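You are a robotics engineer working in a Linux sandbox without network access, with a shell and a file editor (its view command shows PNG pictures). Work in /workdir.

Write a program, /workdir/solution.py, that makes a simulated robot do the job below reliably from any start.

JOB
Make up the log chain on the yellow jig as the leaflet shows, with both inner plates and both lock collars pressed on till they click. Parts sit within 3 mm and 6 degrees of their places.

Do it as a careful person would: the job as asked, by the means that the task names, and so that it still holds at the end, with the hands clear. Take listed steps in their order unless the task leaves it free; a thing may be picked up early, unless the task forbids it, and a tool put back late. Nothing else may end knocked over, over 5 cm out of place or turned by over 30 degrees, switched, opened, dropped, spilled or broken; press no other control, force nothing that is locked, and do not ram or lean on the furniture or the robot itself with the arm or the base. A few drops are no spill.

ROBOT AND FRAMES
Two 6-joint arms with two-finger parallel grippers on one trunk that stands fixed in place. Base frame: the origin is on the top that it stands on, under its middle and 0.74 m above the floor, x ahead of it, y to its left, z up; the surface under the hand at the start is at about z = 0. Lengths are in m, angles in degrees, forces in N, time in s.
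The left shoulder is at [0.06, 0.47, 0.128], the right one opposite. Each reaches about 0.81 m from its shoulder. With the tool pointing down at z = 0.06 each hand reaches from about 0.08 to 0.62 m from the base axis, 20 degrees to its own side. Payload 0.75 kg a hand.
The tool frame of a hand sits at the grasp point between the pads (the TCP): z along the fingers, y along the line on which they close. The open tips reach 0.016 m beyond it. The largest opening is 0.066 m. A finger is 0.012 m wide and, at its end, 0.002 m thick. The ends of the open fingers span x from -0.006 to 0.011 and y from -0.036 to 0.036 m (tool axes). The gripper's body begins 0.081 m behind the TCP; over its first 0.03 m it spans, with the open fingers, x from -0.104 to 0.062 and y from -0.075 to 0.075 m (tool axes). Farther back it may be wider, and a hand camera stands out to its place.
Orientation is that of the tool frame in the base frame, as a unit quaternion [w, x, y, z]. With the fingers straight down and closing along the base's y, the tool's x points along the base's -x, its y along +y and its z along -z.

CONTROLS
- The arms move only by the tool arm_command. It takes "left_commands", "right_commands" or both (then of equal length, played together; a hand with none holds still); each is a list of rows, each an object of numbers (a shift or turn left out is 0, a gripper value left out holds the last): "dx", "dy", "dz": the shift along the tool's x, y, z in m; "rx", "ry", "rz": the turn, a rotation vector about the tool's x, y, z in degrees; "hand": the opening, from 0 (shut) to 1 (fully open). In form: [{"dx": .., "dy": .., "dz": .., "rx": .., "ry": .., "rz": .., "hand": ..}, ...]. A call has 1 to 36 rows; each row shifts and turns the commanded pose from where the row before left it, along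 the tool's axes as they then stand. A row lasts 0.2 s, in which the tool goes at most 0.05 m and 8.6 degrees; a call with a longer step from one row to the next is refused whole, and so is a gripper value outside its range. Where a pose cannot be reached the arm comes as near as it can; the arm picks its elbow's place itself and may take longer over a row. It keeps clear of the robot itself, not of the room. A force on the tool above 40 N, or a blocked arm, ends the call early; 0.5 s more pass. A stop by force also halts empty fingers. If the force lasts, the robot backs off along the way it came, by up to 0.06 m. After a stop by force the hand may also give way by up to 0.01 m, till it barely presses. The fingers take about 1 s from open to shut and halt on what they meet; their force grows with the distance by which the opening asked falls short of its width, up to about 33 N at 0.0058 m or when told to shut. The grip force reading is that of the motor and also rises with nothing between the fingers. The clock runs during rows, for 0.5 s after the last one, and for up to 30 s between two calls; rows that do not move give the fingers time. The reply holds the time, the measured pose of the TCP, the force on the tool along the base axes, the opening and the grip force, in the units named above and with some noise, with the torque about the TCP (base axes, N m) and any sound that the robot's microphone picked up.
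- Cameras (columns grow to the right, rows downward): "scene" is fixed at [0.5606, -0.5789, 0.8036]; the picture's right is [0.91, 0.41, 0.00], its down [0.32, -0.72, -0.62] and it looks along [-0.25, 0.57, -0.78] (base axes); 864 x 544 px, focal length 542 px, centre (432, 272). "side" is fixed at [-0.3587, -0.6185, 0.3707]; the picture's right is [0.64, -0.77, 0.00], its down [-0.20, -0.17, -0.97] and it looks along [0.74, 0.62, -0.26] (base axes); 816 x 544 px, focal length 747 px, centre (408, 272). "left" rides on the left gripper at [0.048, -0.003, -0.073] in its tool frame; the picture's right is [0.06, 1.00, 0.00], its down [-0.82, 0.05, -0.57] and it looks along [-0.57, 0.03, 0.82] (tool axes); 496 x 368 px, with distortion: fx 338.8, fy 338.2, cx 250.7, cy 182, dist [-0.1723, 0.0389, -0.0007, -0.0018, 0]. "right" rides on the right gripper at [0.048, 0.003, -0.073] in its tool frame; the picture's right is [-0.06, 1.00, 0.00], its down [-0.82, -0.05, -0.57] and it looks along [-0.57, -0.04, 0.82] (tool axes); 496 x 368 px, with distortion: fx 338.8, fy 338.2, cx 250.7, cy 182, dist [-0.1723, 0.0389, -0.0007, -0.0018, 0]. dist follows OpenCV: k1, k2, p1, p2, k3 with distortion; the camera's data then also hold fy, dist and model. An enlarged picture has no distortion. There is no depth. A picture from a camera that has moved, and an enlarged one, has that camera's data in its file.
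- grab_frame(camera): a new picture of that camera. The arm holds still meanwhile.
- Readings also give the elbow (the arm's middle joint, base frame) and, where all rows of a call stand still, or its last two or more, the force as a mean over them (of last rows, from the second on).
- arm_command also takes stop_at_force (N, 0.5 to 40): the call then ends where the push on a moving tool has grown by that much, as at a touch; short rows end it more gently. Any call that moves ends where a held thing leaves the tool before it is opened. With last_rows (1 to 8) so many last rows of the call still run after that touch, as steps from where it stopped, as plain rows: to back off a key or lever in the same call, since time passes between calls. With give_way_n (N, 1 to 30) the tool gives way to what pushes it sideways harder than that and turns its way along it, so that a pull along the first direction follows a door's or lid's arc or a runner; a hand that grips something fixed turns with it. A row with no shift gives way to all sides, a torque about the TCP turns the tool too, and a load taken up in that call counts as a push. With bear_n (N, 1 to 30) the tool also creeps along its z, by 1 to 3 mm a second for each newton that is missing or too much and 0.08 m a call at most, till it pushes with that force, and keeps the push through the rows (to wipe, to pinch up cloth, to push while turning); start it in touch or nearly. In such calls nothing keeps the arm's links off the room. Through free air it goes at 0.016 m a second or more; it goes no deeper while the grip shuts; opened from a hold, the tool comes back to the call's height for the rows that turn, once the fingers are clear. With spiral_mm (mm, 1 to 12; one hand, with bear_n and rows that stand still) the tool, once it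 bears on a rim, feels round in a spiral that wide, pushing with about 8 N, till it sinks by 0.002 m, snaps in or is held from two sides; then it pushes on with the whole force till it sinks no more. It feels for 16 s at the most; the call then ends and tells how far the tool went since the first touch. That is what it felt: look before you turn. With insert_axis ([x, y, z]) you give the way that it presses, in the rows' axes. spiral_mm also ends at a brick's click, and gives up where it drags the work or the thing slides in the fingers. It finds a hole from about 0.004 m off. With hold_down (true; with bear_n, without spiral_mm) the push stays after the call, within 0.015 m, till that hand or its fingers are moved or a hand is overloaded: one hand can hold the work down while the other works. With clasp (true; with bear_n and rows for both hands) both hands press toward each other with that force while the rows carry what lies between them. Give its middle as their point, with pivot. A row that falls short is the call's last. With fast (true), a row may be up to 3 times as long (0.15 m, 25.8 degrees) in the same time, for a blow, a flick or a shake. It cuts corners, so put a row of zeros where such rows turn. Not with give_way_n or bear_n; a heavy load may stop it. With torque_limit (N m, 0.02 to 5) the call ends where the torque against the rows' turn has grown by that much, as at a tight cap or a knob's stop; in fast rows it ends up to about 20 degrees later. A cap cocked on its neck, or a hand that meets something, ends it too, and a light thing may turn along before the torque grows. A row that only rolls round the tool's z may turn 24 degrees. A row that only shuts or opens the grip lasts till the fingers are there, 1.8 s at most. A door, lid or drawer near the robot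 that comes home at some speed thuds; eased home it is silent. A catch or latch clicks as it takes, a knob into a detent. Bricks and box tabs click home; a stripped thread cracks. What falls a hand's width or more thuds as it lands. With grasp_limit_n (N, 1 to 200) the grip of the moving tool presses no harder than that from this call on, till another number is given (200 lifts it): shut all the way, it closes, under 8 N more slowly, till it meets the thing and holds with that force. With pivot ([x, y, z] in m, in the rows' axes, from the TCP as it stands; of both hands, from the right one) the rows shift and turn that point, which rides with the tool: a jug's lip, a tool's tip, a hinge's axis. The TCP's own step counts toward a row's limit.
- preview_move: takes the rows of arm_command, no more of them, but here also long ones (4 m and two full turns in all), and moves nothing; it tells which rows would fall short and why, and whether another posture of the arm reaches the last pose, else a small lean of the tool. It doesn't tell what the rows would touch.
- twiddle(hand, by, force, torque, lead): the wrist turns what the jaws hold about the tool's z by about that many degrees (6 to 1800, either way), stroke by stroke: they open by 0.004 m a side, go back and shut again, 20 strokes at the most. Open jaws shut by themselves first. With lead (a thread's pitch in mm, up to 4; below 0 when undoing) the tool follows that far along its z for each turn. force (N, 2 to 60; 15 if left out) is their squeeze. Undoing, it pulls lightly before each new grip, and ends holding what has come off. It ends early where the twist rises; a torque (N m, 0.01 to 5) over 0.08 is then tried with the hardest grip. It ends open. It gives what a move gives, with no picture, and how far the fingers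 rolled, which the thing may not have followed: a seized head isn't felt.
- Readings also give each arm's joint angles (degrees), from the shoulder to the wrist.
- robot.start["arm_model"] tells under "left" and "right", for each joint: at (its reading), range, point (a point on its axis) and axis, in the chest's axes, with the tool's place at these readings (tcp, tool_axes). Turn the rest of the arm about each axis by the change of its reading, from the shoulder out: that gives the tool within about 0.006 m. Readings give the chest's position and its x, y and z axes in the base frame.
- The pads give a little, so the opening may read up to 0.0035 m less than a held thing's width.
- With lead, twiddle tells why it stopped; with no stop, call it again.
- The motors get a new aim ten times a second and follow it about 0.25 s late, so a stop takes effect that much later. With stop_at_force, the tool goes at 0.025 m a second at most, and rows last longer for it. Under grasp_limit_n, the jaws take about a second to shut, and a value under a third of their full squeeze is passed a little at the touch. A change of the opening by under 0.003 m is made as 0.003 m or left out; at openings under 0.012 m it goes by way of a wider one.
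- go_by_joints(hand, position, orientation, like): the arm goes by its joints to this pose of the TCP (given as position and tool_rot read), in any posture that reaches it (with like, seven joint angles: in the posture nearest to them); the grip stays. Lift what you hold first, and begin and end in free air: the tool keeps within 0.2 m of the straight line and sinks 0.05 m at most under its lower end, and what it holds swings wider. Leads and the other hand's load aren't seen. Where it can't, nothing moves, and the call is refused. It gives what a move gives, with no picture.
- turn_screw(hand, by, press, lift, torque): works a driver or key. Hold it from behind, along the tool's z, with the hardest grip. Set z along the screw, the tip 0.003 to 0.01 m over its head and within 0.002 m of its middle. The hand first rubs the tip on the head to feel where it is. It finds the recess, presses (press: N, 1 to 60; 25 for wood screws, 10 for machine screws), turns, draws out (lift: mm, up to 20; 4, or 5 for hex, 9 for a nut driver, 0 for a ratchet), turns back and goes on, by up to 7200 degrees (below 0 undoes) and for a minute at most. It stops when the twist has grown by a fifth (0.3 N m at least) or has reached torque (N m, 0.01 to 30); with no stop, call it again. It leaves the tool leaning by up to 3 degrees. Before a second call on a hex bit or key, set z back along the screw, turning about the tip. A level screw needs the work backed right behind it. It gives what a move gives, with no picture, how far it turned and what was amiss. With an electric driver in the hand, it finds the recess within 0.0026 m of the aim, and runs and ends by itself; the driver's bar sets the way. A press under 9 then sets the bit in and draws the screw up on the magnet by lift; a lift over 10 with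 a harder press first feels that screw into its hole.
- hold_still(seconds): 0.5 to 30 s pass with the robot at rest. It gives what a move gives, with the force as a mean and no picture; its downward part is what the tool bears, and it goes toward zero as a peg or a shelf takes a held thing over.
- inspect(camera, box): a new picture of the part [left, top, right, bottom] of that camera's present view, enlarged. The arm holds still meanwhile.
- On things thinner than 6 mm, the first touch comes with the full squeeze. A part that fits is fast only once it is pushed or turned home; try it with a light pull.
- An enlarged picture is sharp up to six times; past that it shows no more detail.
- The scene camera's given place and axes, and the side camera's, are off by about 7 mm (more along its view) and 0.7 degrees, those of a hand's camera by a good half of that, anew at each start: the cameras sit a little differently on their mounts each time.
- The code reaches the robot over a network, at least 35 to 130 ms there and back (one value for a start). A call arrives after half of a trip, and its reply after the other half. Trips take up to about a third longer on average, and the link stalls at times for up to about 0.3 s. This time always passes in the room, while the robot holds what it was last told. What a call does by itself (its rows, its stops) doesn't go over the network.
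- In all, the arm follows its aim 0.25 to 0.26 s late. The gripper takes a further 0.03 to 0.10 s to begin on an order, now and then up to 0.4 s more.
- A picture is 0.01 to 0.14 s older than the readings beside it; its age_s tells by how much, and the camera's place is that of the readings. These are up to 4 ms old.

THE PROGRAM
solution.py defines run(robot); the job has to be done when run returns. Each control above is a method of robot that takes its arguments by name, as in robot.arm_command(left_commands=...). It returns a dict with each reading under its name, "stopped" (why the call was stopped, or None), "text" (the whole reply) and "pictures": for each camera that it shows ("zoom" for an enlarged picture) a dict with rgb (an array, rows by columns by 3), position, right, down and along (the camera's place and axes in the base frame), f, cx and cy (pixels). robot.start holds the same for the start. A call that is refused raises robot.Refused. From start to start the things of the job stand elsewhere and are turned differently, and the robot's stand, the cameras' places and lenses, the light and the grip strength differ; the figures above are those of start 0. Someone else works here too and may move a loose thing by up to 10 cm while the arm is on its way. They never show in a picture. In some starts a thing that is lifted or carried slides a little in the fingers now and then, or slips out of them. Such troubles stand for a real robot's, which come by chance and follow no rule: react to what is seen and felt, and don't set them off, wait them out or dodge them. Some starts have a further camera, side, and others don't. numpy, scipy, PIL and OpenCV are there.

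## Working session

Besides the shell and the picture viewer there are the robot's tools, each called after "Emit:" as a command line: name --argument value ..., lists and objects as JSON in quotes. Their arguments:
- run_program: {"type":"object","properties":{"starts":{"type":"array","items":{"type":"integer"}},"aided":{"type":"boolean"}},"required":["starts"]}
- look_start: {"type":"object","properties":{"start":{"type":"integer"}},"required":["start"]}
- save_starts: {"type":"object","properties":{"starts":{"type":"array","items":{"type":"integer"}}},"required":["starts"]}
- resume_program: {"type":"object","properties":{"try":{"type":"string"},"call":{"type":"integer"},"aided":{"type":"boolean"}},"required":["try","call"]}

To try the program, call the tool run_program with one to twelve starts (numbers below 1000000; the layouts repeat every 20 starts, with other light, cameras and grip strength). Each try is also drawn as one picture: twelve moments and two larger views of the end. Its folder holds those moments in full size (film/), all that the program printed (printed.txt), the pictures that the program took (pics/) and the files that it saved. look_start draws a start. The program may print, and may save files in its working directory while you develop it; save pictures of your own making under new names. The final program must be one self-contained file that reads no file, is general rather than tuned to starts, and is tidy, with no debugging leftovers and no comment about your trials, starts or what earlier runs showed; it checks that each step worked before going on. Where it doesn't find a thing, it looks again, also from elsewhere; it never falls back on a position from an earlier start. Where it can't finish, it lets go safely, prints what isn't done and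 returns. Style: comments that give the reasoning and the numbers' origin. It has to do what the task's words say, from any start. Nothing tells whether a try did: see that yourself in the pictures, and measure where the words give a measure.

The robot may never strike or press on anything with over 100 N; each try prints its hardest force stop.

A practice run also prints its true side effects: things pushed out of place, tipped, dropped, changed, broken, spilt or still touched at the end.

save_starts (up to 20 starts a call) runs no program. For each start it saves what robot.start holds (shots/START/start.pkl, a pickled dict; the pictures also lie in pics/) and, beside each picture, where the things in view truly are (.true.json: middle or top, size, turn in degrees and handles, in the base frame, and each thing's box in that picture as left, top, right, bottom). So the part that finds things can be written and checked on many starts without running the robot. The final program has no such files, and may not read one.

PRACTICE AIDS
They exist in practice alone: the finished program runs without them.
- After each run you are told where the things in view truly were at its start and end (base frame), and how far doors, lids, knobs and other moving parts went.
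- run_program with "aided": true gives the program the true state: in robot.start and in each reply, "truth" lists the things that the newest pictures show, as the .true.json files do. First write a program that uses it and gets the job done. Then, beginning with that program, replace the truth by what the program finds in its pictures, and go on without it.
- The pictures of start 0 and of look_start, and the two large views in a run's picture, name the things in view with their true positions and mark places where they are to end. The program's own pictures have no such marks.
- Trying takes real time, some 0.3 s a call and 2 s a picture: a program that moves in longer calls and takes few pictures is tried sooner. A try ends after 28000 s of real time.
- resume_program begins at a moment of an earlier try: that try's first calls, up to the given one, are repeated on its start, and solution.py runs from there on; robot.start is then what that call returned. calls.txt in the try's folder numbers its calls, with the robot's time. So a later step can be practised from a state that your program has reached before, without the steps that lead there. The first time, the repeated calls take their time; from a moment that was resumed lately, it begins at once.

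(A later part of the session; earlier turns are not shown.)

Emit:
run_program --starts '[157,158,159,160,161,162,163,164,165,166,167,168]'

```text
start 157: the program ran to its end; ended at 1067 s after 785 calls; force stops 0; side effects: none; picture: runs/030_start157/film.png
truly, at the start (base frame, m): pin link middle [0.153, -0.005, 0.029], turned 93.0 degrees; bush link middle [0.129, 0.122, 0.017], turned -131.0 degrees; chain roller middle [0.431, -0.071, 0.013], turned 69.0 degrees; chain roller middle [0.47, 0.224, 0.013], turned -70.0 degrees; brass shim middle [0.323, 0.095, 0.013], turned 142.0 degrees; bush link middle [0.255, -0.023, 0.017], turned 109.0 degrees; chain roller middle [0.266, -0.114, 0.013], turned -11.0 degrees; chain roller middle [0.115, -0.154, 0.013], turned 125.0 degrees; brass shim middle [0.328, 0.175, 0.001], turned -99.0 degrees; spur plate middle [0.458, -0.172, 0.014], turned -90.0 degrees; inner plate middle [0.305, -0.204, 0.014], turned -89.0 degrees; lock collar middle [0.484, -0.031, 0.006], turned -6.0 degrees; inner plate middle [0.362, -0.246, 0.014], turned -90.0 degrees; lock collar middle [0.553, -0.274, 0.006], turned 99.0 degrees; sanding arbor middle [0.305, -0.38, 0.061], turned -90.0 degrees; wide washer middle [0.435, -0.4, 0.014], turned 90.0 degrees
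truly, at the end (base frame, m): pin link middle [0.355, 0.026, 0.041], turned 91.0 degrees; bush link middle [0.355, -0.041, 0.033], turned 90.0 degrees; chain roller middle [0.355, -0.008, 0.033], turned 83.0 degrees; chain roller middle [0.355, 0.124, 0.033], turned -83.0 degrees; brass shim middle [0.355, 0.059, 0.052], turned -102.0 degrees; bush link middle [0.355, 0.091, 0.033], turned -91.0 degrees; chain roller middle [0.355, -0.073, 0.033], turned -24.0 degrees; chain roller middle [0.354, 0.058, 0.033], turned 83.0 degrees; brass shim middle [0.356, -0.008, 0.052], turned -84.0 degrees; spur plate middle [0.367, 0.026, 0.055], turned -89.0 degrees; inner plate middle [0.355, -0.041, 0.049], turned -90.0 degrees; lock collar middle [0.354, 0.059, 0.063], turned 25.0 degrees; inner plate middle [0.355, 0.091, 0.049], turned -91.0 degrees; lock collar middle [0.356, -0.007, 0.063], turned -80.0 degrees; pilot drill middle [0.305, -0.44, 0.059], turned 90.0 degrees; thumb screw middle [0.305, -0.49, 0.034], turned 90.0 degrees
bush link: stopped in row 9 (left hand): the held thing left the tool; the commanded pose is now the measured one
lock collar: it stops 2 mm short
The chain is made up; both inner plates and both collars have clicked.

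start 158: the program ran to its end; ended at 913 s after 610 calls; force stops 0; side effects: none; picture: runs/030_start158/film.png
truly, at the start (base frame, m): pin link middle [0.157, 0.132, 0.029], turned 54.0 degrees; bush link middle [0.208, 0.347, 0.017], turned -135.0 degrees; chain roller middle [0.279, 0.193, 0.013], turned -154.0 degrees; chain roller middle [0.447, 0.242, 0.013], turned -23.0 degrees; brass shim middle [0.288, -0.064, 0.001], turned 86.0 degrees; bush link middle [0.361, 0.321, 0.017], turned -96.0 degrees; chain roller middle [0.202, 0.237, 0.013], turned 94.0 degrees; chain roller middle [0.406, 0.166, 0.013], turned 97.0 degrees; brass shim middle [0.434, 0.351, 0.001], turned 11.0 degrees; spur plate middle [0.462, -0.212, 0.014], turned -95.0 degrees; inner plate middle [0.233, -0.221, 0.01], turned -70.0 degrees; lock collar middle [0.346, 0.229, 0.006], turned -66.0 degrees; inner plate middle [0.342, -0.185, 0.013], turned -90.0 degrees; lock collar middle [0.44, -0.027, 0.006], turned 147.0 degrees; leaflet middle [0.626, 0.042, 0.133], turned -88.0 degrees; sanding arbor middle [0.305, -0.38, 0.061], turned -90.0 degrees
truly, at the end (base frame, m): pin link middle [0.354, 0.025, 0.041], turned 90.0 degrees; bush link middle [0.355, -0.041, 0.033], turned 91.0 degrees; chain roller middle [0.353, -0.008, 0.033], turned -152.0 degrees; chain roller middle [0.355, -0.073, 0.033], turned 174.0 degrees; brass shim middle [0.354, -0.008, 0.052], turned -96.0 degrees; bush link middle [0.354, 0.091, 0.033], turned -91.0 degrees; chain roller middle [0.355, 0.124, 0.033], turned 96.0 degrees; chain roller middle [0.353, 0.059, 0.033], turned 81.0 degrees; brass shim middle [0.354, 0.058, 0.052], turned -20.0 degrees;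 spur plate middle [0.366, 0.025, 0.055], turned -90.0 degrees; inner plate middle [0.355, -0.041, 0.049], turned -89.0 degrees; lock collar middle [0.354, 0.058, 0.063], turned -80.0 degrees; inner plate middle [0.354, 0.091, 0.049], turned -91.0 degrees; lock collar middle [0.354, -0.008, 0.063], turned 162.0 degrees; pilot drill middle [0.305, -0.44, 0.059], turned 90.0 degrees; thumb screw middle [0.305, -0.49, 0.034], turned 90.0 degrees
The chain is made up; both inner plates and both collars have clicked.

start 159: the program ran to its end; ended at 1068 s after 622 calls; force stops 0; side effects: none; picture: runs/030_start159/film.png
truly, at the start (base frame, m): pin link middle [0.389, 0.244, 0.029], turned 52.0 degrees; bush link middle [0.237, 0.201, 0.017], turned -14.0 degrees; chain roller middle [0.354, 0.164, 0.013], turned -6.0 degrees; chain roller middle [0.276, -0.059, 0.013], turned 150.0 degrees; brass shim middle [0.447, -0.177, 0.001], turned 108.0 degrees; bush link middle [0.432, 0.098, 0.017], turned -88.0 degrees; chain roller middle [0.505, -0.037, 0.013], turned 177.0 degrees; chain roller middle [0.221, -0.111, 0.013], turned 50.0 degrees; brass shim middle [0.311, 0.064, 0.008], turned -86.0 degrees; spur plate middle [0.46, -0.264, 0.014], turned -85.0 degrees; inner plate middle [0.252, -0.26, 0.009], turned -90.0 degrees; lock collar middle [0.466, 0.224, 0.006], turned -158.0 degrees; inner plate middle [0.364, -0.265, 0.014], turned -90.0 degrees; lock collar middle [0.45, -0.116, 0.006], turned -136.0 degrees; sanding arbor middle [0.305, -0.43, 0.061], turned -90.0 degrees; pilot drill middle [0.305, -0.49, 0.059], turned 90.0 degrees
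truly, at the end (base frame, m): pin link middle [0.355, -0.025, 0.041], turned -89.0 degrees; bush link middle [0.355, -0.09, 0.033], turned -90.0 degrees; chain roller middle [0.354, 0.074, 0.033], turned -23.0 degrees; chain roller middle [0.355, -0.058, 0.033], turned 141.0 degrees; brass shim middle [0.356, -0.058, 0.052], turned 116.0 degrees; bush link middle [0.354, 0.041, 0.033], turned 90.0 degrees; chain roller middle [0.354, 0.008, 0.033], turned -168.0 degrees; chain roller middle [0.356, -0.124, 0.033], turned 36.0 degrees; brass shim middle [0.354, 0.008, 0.052], turned -81.0 degrees; spur plate middle [0.367, -0.024, 0.055], turned -89.0 degrees; inner plate middle [0.354, 0.041, 0.049], turned 90.0 degrees; lock collar middle [0.355, 0.008, 0.063], turned 173.0 degrees; inner plate middle [0.355, -0.09, 0.049], turned -90.0 degrees; lock collar middle [0.356, -0.058, 0.063], turned -124.0 degrees; pilot drill middle [0.305, -0.49, 0.059], turned 90.0 degrees; sanding arbor middle [0.305, -0.43, 0.061], turned -90.0 degrees
pin link: it hasn't gone home
shim: the fingers closed to 0 mm
The chain is made up; both inner plates and both collars have clicked.

start 160: the program ran to its end; ended at 930 s after 724 calls; force stops 0; side effects: none; picture: runs/030_start160/film.png
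truly, at the start (base frame, m): pin link middle [0.292, 0.239, 0.029], turned 111.0 degrees; bush link middle [0.221, 0.018, 0.017], turned -17.0 degrees; chain roller middle [0.255, 0.151, 0.013], turned -65.0 degrees; chain roller middle [0.249, -0.104, 0.013], turned 117.0 degrees; brass shim middle [0.425, 0.15, 0.001], turned 105.0 degrees; bush link middle [0.456, 0.321, 0.017], turned -108.0 degrees; chain roller middle [0.461, -0.157, 0.013], turned 146.0 degrees; chain roller middle [0.171, -0.07, 0.013], turned 158.0 degrees; brass shim middle [0.276, -0.181, 0.001], turned -152.0 degrees; spur plate middle [0.428, -0.261, 0.014], turned -91.0 degrees; inner plate middle [0.195, -0.229, 0.002], turned -62.0 degrees; lock collar middle [0.439, -0.061, 0.006], turned -81.0 degrees; inner plate middle [0.355, -0.26, 0.014], turned -90.0 degrees; lock collar middle [0.461, -0.352, 0.006], turned 8.0 degrees; sanding arbor middle [0.305, -0.43, 0.061], turned -90.0 degrees; pilot drill middle [0.305, -0.49, 0.059], turned 90.0 degrees
truly, at the end (base frame, m): pin link middle [0.355, -0.025, 0.041], turned -89.0 degrees; bush link middle [0.355, -0.091, 0.033], turned 89.0 degrees; chain roller middle [0.355, 0.074, 0.033], turned -64.0 degrees; chain roller middle [0.355, -0.124, 0.033], turned 106.0 degrees; brass shim middle [0.354, 0.007, 0.052], turned -44.0 degrees; bush link middle [0.355, 0.041, 0.033], turned 89.0 degrees; chain roller middle [0.356, -0.059, 0.033], turned 150.0 degrees; chain roller middle [0.354, 0.007, 0.033], turned 118.0 degrees; brass shim middle [0.355, -0.058, 0.052], turned -139.0 degrees; spur plate middle [0.367, -0.025, 0.055], turned -89.0 degrees; inner plate middle [0.355, 0.041, 0.049], turned 89.0 degrees; lock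 collar middle [0.354, 0.008, 0.063], turned -68.0 degrees; inner plate middle [0.355, -0.091, 0.049], turned -91.0 degrees; lock collar middle [0.356, -0.058, 0.063], turned 53.0 degrees; pilot drill middle [0.305, -0.49, 0.059], turned 90.0 degrees; sanding arbor middle [0.305, -0.43, 0.061], turned -90.0 degrees
The chain is made up; both inner plates and both collars have clicked.

start 161: the program ran to its end; ended at 1115 s after 670 calls; force stops 0; side effects: none; picture: runs/030_start161/film.png
truly, at the start (base frame, m): pin link middle [0.17, 0.367, 0.029], turned -85.0 degrees; bush link middle [0.116, 0.106, 0.017], turned -83.0 degrees; chain roller middle [0.528, 0.332, 0.013], turned -26.0 degrees; chain roller middle [0.321, 0.28, 0.013], turned -140.0 degrees; brass shim middle [0.468, 0.214, 0.001], turned 115.0 degrees; bush link middle [0.412, 0.292, 0.017], turned 164.0 degrees; chain roller middle [0.173, 0.045, 0.013], turned -57.0 degrees; chain roller middle [0.184, 0.199, 0.013], turned 22.0 degrees; brass shim middle [0.246, -0.01, 0.001], turned -63.0 degrees; spur plate middle [0.459, -0.156, 0.014], turned -95.0 degrees; inner plate middle [0.227, -0.15, 0.002], turned -91.0 degrees; lock collar middle [0.455, 0.008, 0.006], turned 120.0 degrees; inner plate middle [0.353, -0.155, 0.014], turned -88.0 degrees; lock collar middle [0.436, -0.072, 0.006], turned 16.0 degrees; sanding arbor middle [0.305, -0.33, 0.061], turned -90.0 degrees; leaflet middle [0.643, 0.068, 0.133], turned -90.0 degrees
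truly, at the end (base frame, m): pin link middle [0.355, 0.075, 0.041], turned 90.0 degrees; bush link middle [0.355, 0.009, 0.033], turned 90.0 degrees; chain roller middle [0.354, 0.042, 0.033], turned -82.0 degrees; chain roller middle [0.354, 0.109, 0.033], turned -169.0 degrees; brass shim middle [0.355, 0.108, 0.052], turned 131.0 degrees; bush link middle [0.355, 0.141, 0.033], turned -91.0 degrees; chain roller middle [0.355, -0.024, 0.033], turned 97.0 degrees; chain roller middle [0.355, 0.174, 0.033], turned 39.0 degrees; brass shim middle [0.355, 0.042, 0.052], turned -52.0 degrees; spur plate middle [0.367, 0.075, 0.055], turned -90.0 degrees; inner plate middle [0.355, 0.009, 0.049], turned -90.0 degrees; lock collar middle [0.355, 0.108, 0.063], turned 136.0 degrees; inner plate middle [0.355, 0.141, 0.049], turned -90.0 degrees; lock collar middle [0.355, 0.042, 0.063], turned 135.0 degrees; pilot drill middle [0.305, -0.39, 0.059], turned 90.0 degrees; thumb screw middle [0.305, -0.44, 0.034], turned 90.0 degrees
pin link: it hasn't gone home
The chain is made up; both inner plates and both collars have clicked.

start 162: the program ran to its end; ended at 992 s after 674 calls; force stops 0; side effects: none; picture: runs/030_start162/film.png
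truly, at the start (base frame, m): pin link middle [0.322, 0.211, 0.029], turned -139.0 degrees; bush link middle [0.44, 0.246, 0.017], turned -68.0 degrees; chain roller middle [0.425, 0.039, 0.013], turned -135.0 degrees; chain roller middle [0.25, 0.093, 0.013], turned 94.0 degrees; brass shim middle [0.184, -0.054, 0.001], turned 144.0 degrees; bush link middle [0.194, 0.267, 0.017], turned 63.0 degrees; chain roller middle [0.429, -0.167, 0.013], turned -98.0 degrees; chain roller middle [0.183, 0.073, 0.013], turned 6.0 degrees; brass shim middle [0.131, -0.014, 0.001], turned 23.0 degrees; spur plate middle [0.474, -0.257, 0.014], turned -76.0 degrees; inner plate middle [0.179, -0.258, 0.002], turned -71.0 degrees; lock collar middle [0.479, -0.058, 0.006], turned -63.0 degrees; inner plate middle [0.264, -0.265, 0.014], turned -88.0 degrees; lock collar middle [0.491, -0.142, 0.006], turned 61.0 degrees; leaflet middle [0.632, -0.004, 0.133], turned -89.0 degrees; sanding arbor middle [0.305, -0.43, 0.061], turned -90.0 degrees
truly, at the end (base frame, m): pin link middle [0.355, -0.025, 0.041], turned 91.0 degrees; bush link middle [0.355, -0.091, 0.033], turned -91.0 degrees; chain roller middle [0.354, 0.008, 0.033], turned -137.0 degrees; chain roller middle [0.356, -0.058, 0.033], turned -24.0 degrees; brass shim middle [0.355, -0.059, 0.052], turned 126.0 degrees; bush link middle [0.354, 0.041, 0.033], turned -91.0 degrees; chain roller middle [0.355, -0.124, 0.033], turned -88.0 degrees; chain roller middle [0.355, 0.074, 0.033], turned 35.0 degrees; brass shim middle [0.354, 0.007, 0.052], turned -107.0 degrees; spur plate middle [0.367, -0.025, 0.055], turned -89.0 degrees; inner plate middle [0.354, 0.041, 0.049], turned 89.0 degrees; lock collar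 middle [0.354, 0.008, 0.063], turned -66.0 degrees; inner plate middle [0.355, -0.091, 0.049], turned -91.0 degrees; lock collar middle [0.356, -0.058, 0.063], turned 104.0 degrees; pilot drill middle [0.305, -0.49, 0.059], turned 90.0 degrees; sanding arbor middle [0.305, -0.43, 0.061], turned -90.0 degrees
The chain is made up; both inner plates and both collars have clicked.

start 163: the program ran to its end; ended at 947 s after 584 calls; force stops 0; side effects: none; picture: runs/030_start163/film.png
truly, at the start (base frame, m): pin link middle [0.047, 0.238, 0.029], turned -172.0 degrees; bush link middle [0.12, -0.032, 0.017], turned 76.0 degrees; chain roller middle [0.437, 0.312, 0.013], turned 41.0 degrees; chain roller middle [0.204, 0.278, 0.013], turned 24.0 degrees; brass shim middle [0.449, 0.389, 0.001], turned -158.0 degrees; bush link middle [0.354, 0.301, 0.017], turned -110.0 degrees; chain roller middle [0.382, 0.169, 0.013], turned -161.0 degrees; chain roller middle [0.226, 0.032, 0.013], turned -130.0 degrees; brass shim middle [0.067, 0.167, 0.001], turned 138.0 degrees; spur plate middle [0.427, -0.183, 0.013], turned -89.0 degrees; inner plate middle [0.199, -0.095, 0.009], turned -89.0 degrees; lock collar middle [0.405, -0.008, 0.006], turned 98.0 degrees; inner plate middle [0.28, -0.2, 0.013], turned -91.0 degrees; lock collar middle [0.345, -0.093, 0.006], turned 173.0 degrees; sanding arbor middle [0.255, -0.33, 0.061], turned -90.0 degrees; leaflet middle [0.596, 0.083, 0.133], turned -91.0 degrees
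truly, at the end (base frame, m): pin link middle [0.305, 0.075, 0.041], turned 90.0 degrees; bush link middle [0.305, 0.009, 0.033], turned -90.0 degrees; chain roller middle [0.304, 0.043, 0.033], turned 10.0 degrees; chain roller middle [0.304, 0.108, 0.033], turned 23.0 degrees; brass shim middle [0.304, 0.042, 0.052], turned 143.0 degrees; bush link middle [0.305, 0.141, 0.033], turned -90.0 degrees; chain roller middle [0.304, 0.174, 0.033], turned -176.0 degrees; chain roller middle [0.305, -0.024, 0.033], turned -133.0 degrees; spur plate middle [0.317, 0.075, 0.055], turned -90.0 degrees; inner plate middle [0.305, 0.141, 0.049], turned -90.0 degrees; lock collar middle [0.305, 0.108, 0.063], turned -82.0 degrees; inner plate middle [0.305, 0.009, 0.049], turned 90.0 degrees; lock collar middle [0.305, 0.042, 0.063], turned 173.0 degrees; pilot drill middle [0.255, -0.39, 0.059], turned 90.0 degrees; thumb screw middle [0.255, -0.44, 0.034], turned 90.0 degrees; brass washer middle [0.385, -0.425, 0.014], turned 90.0 degrees
shim: it isn't between the fingers
The chain is made up; both inner plates and both collars have clicked.

start 164: the program ran to its end; ended at 954 s after 639 calls; force stops 0; side effects: none; picture: runs/030_start164/film.png
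truly, at the start (base frame, m): pin link middle [0.199, 0.285, 0.029], turned 97.0 degrees; bush link middle [0.185, 0.049, 0.017], turned 45.0 degrees; chain roller middle [0.065, 0.207, 0.013], turned -54.0 degrees; chain roller middle [0.103, -0.135, 0.013], turned -178.0 degrees; brass shim middle [0.397, 0.021, 0.008], turned -71.0 degrees; bush link middle [0.281, 0.235, 0.017], turned 65.0 degrees; chain roller middle [0.404, 0.257, 0.013], turned 58.0 degrees; chain roller middle [0.052, -0.11, 0.013], turned -67.0 degrees; brass shim middle [0.348, 0.194, 0.001], turned 69.0 degrees; spur plate middle [0.412, -0.215, 0.014], turned -105.0 degrees; inner plate middle [0.239, -0.213, 0.014], turned -101.0 degrees; lock collar middle [0.399, 0.187, 0.006], turned 100.0 degrees; inner plate middle [0.3, -0.204, 0.014], turned -95.0 degrees; lock collar middle [0.48, -0.265, 0.006], turned 17.0 degrees; leaflet middle [0.574, 0.014, 0.133], turned -92.0 degrees; sanding arbor middle [0.255, -0.38, 0.061], turned -90.0 degrees
truly, at the end (base frame, m): pin link middle [0.304, 0.025, 0.041], turned 90.0 degrees; bush link middle [0.305, -0.041, 0.033], turned 90.0 degrees; chain roller middle [0.304, 0.124, 0.033], turned -101.0 degrees; chain roller middle [0.304, -0.074, 0.033], turned -103.0 degrees; brass shim middle [0.305, -0.008, 0.052], turned 18.0 degrees; bush link middle [0.305, 0.091, 0.033], turned 90.0 degrees; chain roller middle [0.304, 0.058, 0.033], turned 32.0 degrees; chain roller middle [0.305, -0.008, 0.033], turned -79.0 degrees; brass shim middle [0.305, 0.059, 0.052], turned 54.0 degrees; spur plate middle [0.317, 0.025, 0.055], turned -90.0 degrees; inner plate middle [0.305, -0.041, 0.049], turned -90.0 degrees; lock collar middle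 [0.304, 0.058, 0.063], turned 83.0 degrees; inner plate middle [0.305, 0.091, 0.049], turned -90.0 degrees; lock collar middle [0.304, -0.008, 0.063], turned 94.0 degrees; pilot drill middle [0.255, -0.44, 0.059], turned 90.0 degrees; brass washer middle [0.385, -0.475, 0.014], turned 90.0 degrees
roller: stopped in row 6 (left hand): the held thing left the tool; the commanded pose is now the measured one
inner plate: stopped in row 6 (left hand): the held thing left the tool; the commanded pose is now the measured one
The chain is made up; both inner plates and both collars have clicked.

start 165: the program ran to its end; ended at 906 s after 611 calls; force stops 0; side effects: none; picture: runs/030_start165/film.png
truly, at the start (base frame, m): pin link middle [0.253, 0.281, 0.029], turned -174.0 degrees; bush link middle [0.481, 0.243, 0.017], turned 103.0 degrees; chain roller middle [0.295, 0.391, 0.013], turned -120.0 degrees; chain roller middle [0.35, 0.269, 0.013], turned -109.0 degrees; brass shim middle [0.498, 0.02, 0.001], turned 87.0 degrees; bush link middle [0.397, 0.391, 0.017], turned 29.0 degrees; chain roller middle [0.132, 0.028, 0.013], turned -104.0 degrees; chain roller middle [0.24, 0.049, 0.013], turned -146.0 degrees; brass shim middle [0.309, 0.059, 0.007], turned 144.0 degrees; spur plate middle [0.479, -0.17, 0.014], turned -99.0 degrees; inner plate middle [0.3, -0.202, 0.013], turned -89.0 degrees; lock collar middle [0.435, 0.013, 0.006], turned 74.0 degrees; inner plate middle [0.255, -0.055, 0.002], turned -97.0 degrees; lock collar middle [0.386, -0.24, 0.006], turned -25.0 degrees; sanding arbor middle [0.305, -0.33, 0.061], turned -90.0 degrees; leaflet middle [0.648, 0.051, 0.133], turned -90.0 degrees
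truly, at the end (base frame, m): pin link middle [0.354, 0.075, 0.041], turned -90.0 degrees; bush link middle [0.354, 0.009, 0.033], turned 91.0 degrees; chain roller middle [0.354, 0.174, 0.033], turned -147.0 degrees; chain roller middle [0.354, 0.108, 0.033], turned -137.0 degrees; brass shim middle [0.354, 0.042, 0.052], turned 75.0 degrees; bush link middle [0.355, 0.141, 0.033], turned 90.0 degrees; chain roller middle [0.354, -0.023, 0.033], turned 2.0 degrees; chain roller middle [0.354, 0.043, 0.033], turned -129.0 degrees; brass shim middle [0.355, 0.108, 0.052], turned 75.0 degrees; spur plate middle [0.366, 0.075, 0.055], turned -90.0 degrees; inner plate middle [0.354, 0.009, 0.049], turned 91.0 degrees; lock collar middle [0.354, 0.042, 0.063], turned 75.0 degrees; inner plate middle [0.355, 0.141, 0.049], turned 90.0 degrees; lock collar middle [0.354, 0.108, 0.063], turned 4.0 degrees; pilot drill middle [0.305, -0.39, 0.059], turned 90.0 degrees; thumb screw middle [0.305, -0.44, 0.034], turned 90.0 degrees
The chain is made up; both inner plates and both collars have clicked.

start 166: the program ran to its end; ended at 954 s after 559 calls; force stops 0; side effects: none; picture: runs/030_start166/film.png
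truly, at the start (base frame, m): pin link middle [0.104, 0.093, 0.029], turned -28.0 degrees; bush link middle [0.34, 0.241, 0.017], turned -54.0 degrees; chain roller middle [0.14, -0.079, 0.013], turned -173.0 degrees; chain roller middle [0.204, 0.104, 0.013], turned 71.0 degrees; brass shim middle [0.256, -0.056, 0.001], turned 138.0 degrees; bush link middle [0.112, 0.264, 0.017], turned 175.0 degrees; chain roller middle [0.201, -0.045, 0.013], turned 158.0 degrees; chain roller middle [0.101, -0.135, 0.013], turned -173.0 degrees; brass shim middle [0.138, 0.201, 0.001], turned -44.0 degrees; spur plate middle [0.388, -0.202, 0.014], turned -89.0 degrees; inner plate middle [0.217, -0.256, 0.012], turned -118.0 degrees; lock collar middle [0.379, 0.159, 0.006], turned -137.0 degrees; inner plate middle [0.323, -0.209, 0.014], turned -92.0 degrees; lock collar middle [0.466, -0.281, 0.006], turned -86.0 degrees; sanding arbor middle [0.255, -0.38, 0.061], turned -90.0 degrees; leaflet middle [0.571, 0.031, 0.133], turned -96.0 degrees
truly, at the end (base frame, m): pin link middle [0.305, 0.025, 0.041], turned 90.0 degrees; bush link middle [0.305, 0.091, 0.033], turned -89.0 degrees; chain roller middle [0.306, -0.007, 0.033], turned 144.0 degrees; chain roller middle [0.305, 0.059, 0.033], turned 77.0 degrees; brass shim middle [0.306, -0.008, 0.052], turned 21.0 degrees; bush link middle [0.305, -0.041, 0.033], turned -91.0 degrees; chain roller middle [0.305, -0.074, 0.033], turned 141.0 degrees; chain roller middle [0.305, 0.124, 0.033], turned -106.0 degrees; brass shim middle [0.305, 0.058, 0.052], turned -34.0 degrees; spur plate middle [0.318, 0.025, 0.055], turned -90.0 degrees; inner plate middle [0.305, 0.091, 0.049], turned 91.0 degrees; lock collar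 middle [0.305, 0.058, 0.063], turned -151.0 degrees; inner plate middle [0.305, -0.041, 0.049], turned -91.0 degrees; lock collar middle [0.306, -0.008, 0.063], turned -69.0 degrees; pilot drill middle [0.255, -0.44, 0.059], turned 90.0 degrees; sanding arbor middle [0.255, -0.38, 0.061], turned -90.0 degrees
The chain is made up; both inner plates and both collars have clicked.

start 167: the program ran to its end; ended at 929 s after 676 calls; force stops 0; side effects: none; picture: runs/030_start167/film.png
truly, at the start (base frame, m): pin link middle [0.187, 0.218, 0.029], turned -5.0 degrees; bush link middle [0.208, 0.32, 0.017], turned 3.0 degrees; chain roller middle [0.301, 0.36, 0.013], turned 135.0 degrees; chain roller middle [0.163, 0.035, 0.013], turned 176.0 degrees; brass shim middle [0.13, 0.111, 0.001], turned 9.0 degrees; bush link middle [0.059, 0.317, 0.017], turned -117.0 degrees; chain roller middle [0.098, -0.111, 0.013], turned 6.0 degrees; chain roller middle [0.091, -0.166, 0.013], turned -51.0 degrees; brass shim middle [0.192, 0.119, 0.001], turned 127.0 degrees; spur plate middle [0.332, -0.21, 0.014], turned -90.0 degrees; inner plate middle [0.173, -0.214, 0.014], turned -94.0 degrees; lock collar middle [0.333, -0.039, 0.006], turned 99.0 degrees; inner plate middle [0.237, -0.211, 0.014], turned -77.0 degrees; lock collar middle [0.317, -0.29, 0.006], turned 175.0 degrees; leaflet middle [0.516, 0.118, 0.133], turned -89.0 degrees; sanding arbor middle [0.205, -0.38, 0.061], turned -90.0 degrees
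truly, at the end (base frame, m): pin link middle [0.254, 0.025, 0.041], turned 90.0 degrees; bush link middle [0.255, -0.041, 0.033], turned 90.0 degrees; chain roller middle [0.254, 0.124, 0.033], turned 106.0 degrees; chain roller middle [0.255, -0.075, 0.033], turned 156.0 degrees; brass shim middle [0.255, -0.009, 0.052], turned 88.0 degrees; bush link middle [0.254, 0.091, 0.033], turned -91.0 degrees; chain roller middle [0.254, 0.057, 0.033], turned -68.0 degrees; chain roller middle [0.255, -0.008, 0.033], turned 56.0 degrees; brass shim middle [0.254, 0.058, 0.052], turned 81.0 degrees; spur plate middle [0.267, 0.025, 0.055], turned -90.0 degrees; inner plate middle [0.255, -0.041, 0.049], turned -90.0 degrees; lock collar middle [0.254, 0.058, 0.063], turned 114.0 degrees; inner plate middle [0.254, 0.091, 0.049], turned 89.0 degrees; lock collar middle [0.255, -0.008, 0.063], turned -156.0 degrees; brass washer middle [0.335, -0.475, 0.014], turned 90.0 degrees; pilot drill middle [0.205, -0.44, 0.059], turned 90.0 degrees
roller: it isn't between the fingers
The chain is made up; both inner plates and both collars have clicked.

start 168: the program ran to its end; ended at 867 s after 638 calls; force stops 0; side effects: none; picture: runs/030_start168/film.png
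truly, at the start (base frame, m): pin link middle [0.24, 0.134, 0.029], turned -87.0 degrees; bush link middle [0.18, 0.239, 0.017], turned -1.0 degrees; chain roller middle [0.174, 0.314, 0.013], turned 74.0 degrees; chain roller middle [0.178, 0.011, 0.013], turned -85.0 degrees; brass shim middle [0.4, 0.204, 0.001], turned -30.0 degrees; bush link middle [0.466, 0.311, 0.017], turned 122.0 degrees; chain roller middle [0.434, -0.024, 0.013], turned -76.0 degrees; chain roller middle [0.286, 0.002, 0.013], turned -91.0 degrees; brass shim middle [0.372, 0.279, 0.001], turned 115.0 degrees; spur plate middle [0.447, -0.214, 0.014], turned -93.0 degrees; inner plate middle [0.232, -0.134, 0.002], turned -114.0 degrees; lock collar middle [0.485, -0.062, 0.006], turned -10.0 degrees; inner plate middle [0.355, -0.21, 0.014], turned -90.0 degrees; lock collar middle [0.373, -0.124, 0.006], turned 175.0 degrees; sanding arbor middle [0.305, -0.38, 0.061], turned -90.0 degrees; pilot drill middle [0.305, -0.44, 0.059], turned 90.0 degrees
truly, at the end (base frame, m): pin link middle [0.355, 0.025, 0.041], turned -91.0 degrees; bush link middle [0.355, 0.091, 0.033], turned 90.0 degrees; chain roller middle [0.354, 0.124, 0.033], turned 90.0 degrees; chain roller middle [0.354, -0.008, 0.033], turned -23.0 degrees; brass shim middle [0.354, -0.008, 0.052], turned -55.0 degrees; bush link middle [0.355, -0.041, 0.033], turned -90.0 degrees; chain roller middle [0.355, -0.075, 0.033], turned 45.0 degrees; chain roller middle [0.355, 0.059, 0.033], turned -88.0 degrees; brass shim middle [0.355, 0.058, 0.052], turned 89.0 degrees; spur plate middle [0.367, 0.024, 0.055], turned -91.0 degrees; inner plate middle [0.355, -0.041, 0.049], turned -90.0 degrees; lock collar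 middle [0.355, 0.058, 0.063], turned 3.0 degrees; inner plate middle [0.355, 0.091, 0.048], turned -89.0 degrees; lock collar middle [0.354, -0.008, 0.063], turned -22.0 degrees; pilot drill middle [0.305, -0.44, 0.059], turned 90.0 degrees; thumb screw middle [0.305, -0.49, 0.034], turned 90.0 degrees
inner plate: it isn't between the fingers
The chain is made up; both inner plates and both collars have clicked.
```

```bash
cd /workdir; ls runs/030_start163; ls runs/030_start163/pics | tail -22 | tr '\n' ' '; tail -5 runs/030_start163/calls.txt | cut -c1-200
```

```text
calls.txt
film
film.png
pics
printed.txt
solution.py
572_zoom.json 572_zoom.png 583_zoom.json 583_zoom.png 587_zoom.json 587_zoom.png 596_zoom.json 596_zoom.png 600_zoom.json 600_zoom.png 606_zoom.json 606_zoom.png 609_zoom.json 609_zoom.png 611_zoom.json 611_zoom.png 620_zoom.json 620_zoom.png 621_zoom.json 621_zoom.png 624_zoom.json 624_zoom.png 580 940.1 s arm_command
581 940.9 s arm_command
582 941.6 s arm_command
583 943.1 s arm_command
584 946.5 s arm_command
```

View /workdir/runs/030_start163/film.png

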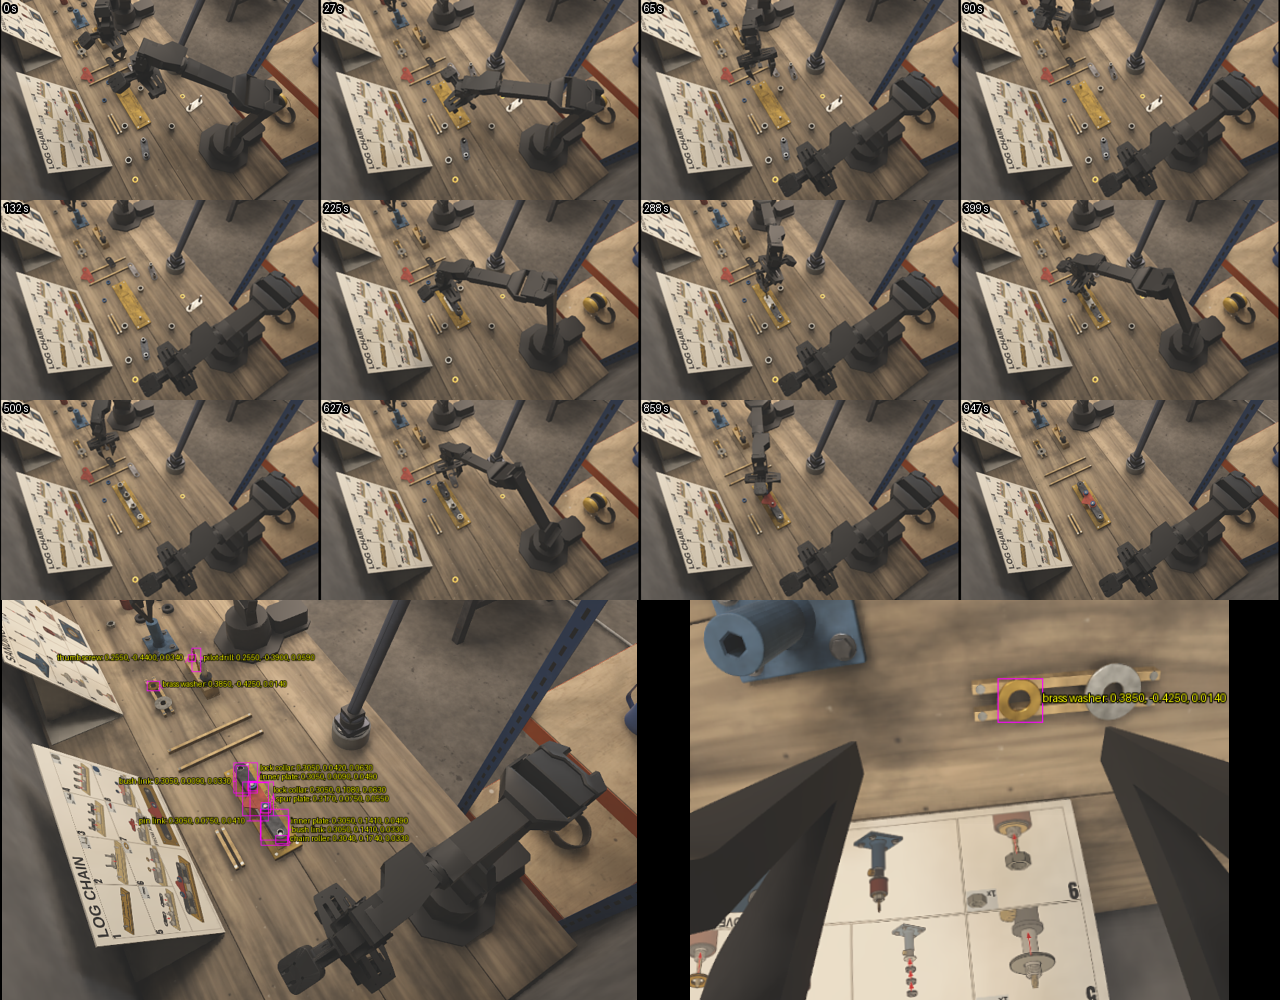

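```bash
cd /workdir; cat > tmp/m163.py <<'EOF'
import cv2,glob,numpy as np
F=sorted(glob.glob('runs/030_start163/pics/*_zoom.png'))[-36:-12]
ims=[]
for f in F:
    im=cv2.resize(cv2.imread(f),(260,200));cv2.putText(im,f.split('/')[-1][:3],(4,18),0,0.6,(255,255,255),2);ims.append(im)
cv2.imwrite('tmp/a.png',np.vstack([np.hstack(ims[i:i+6]) for i in range(0,24,6)]))
EOF
python3 tmp/m163.py
```

```text
(no output)
```

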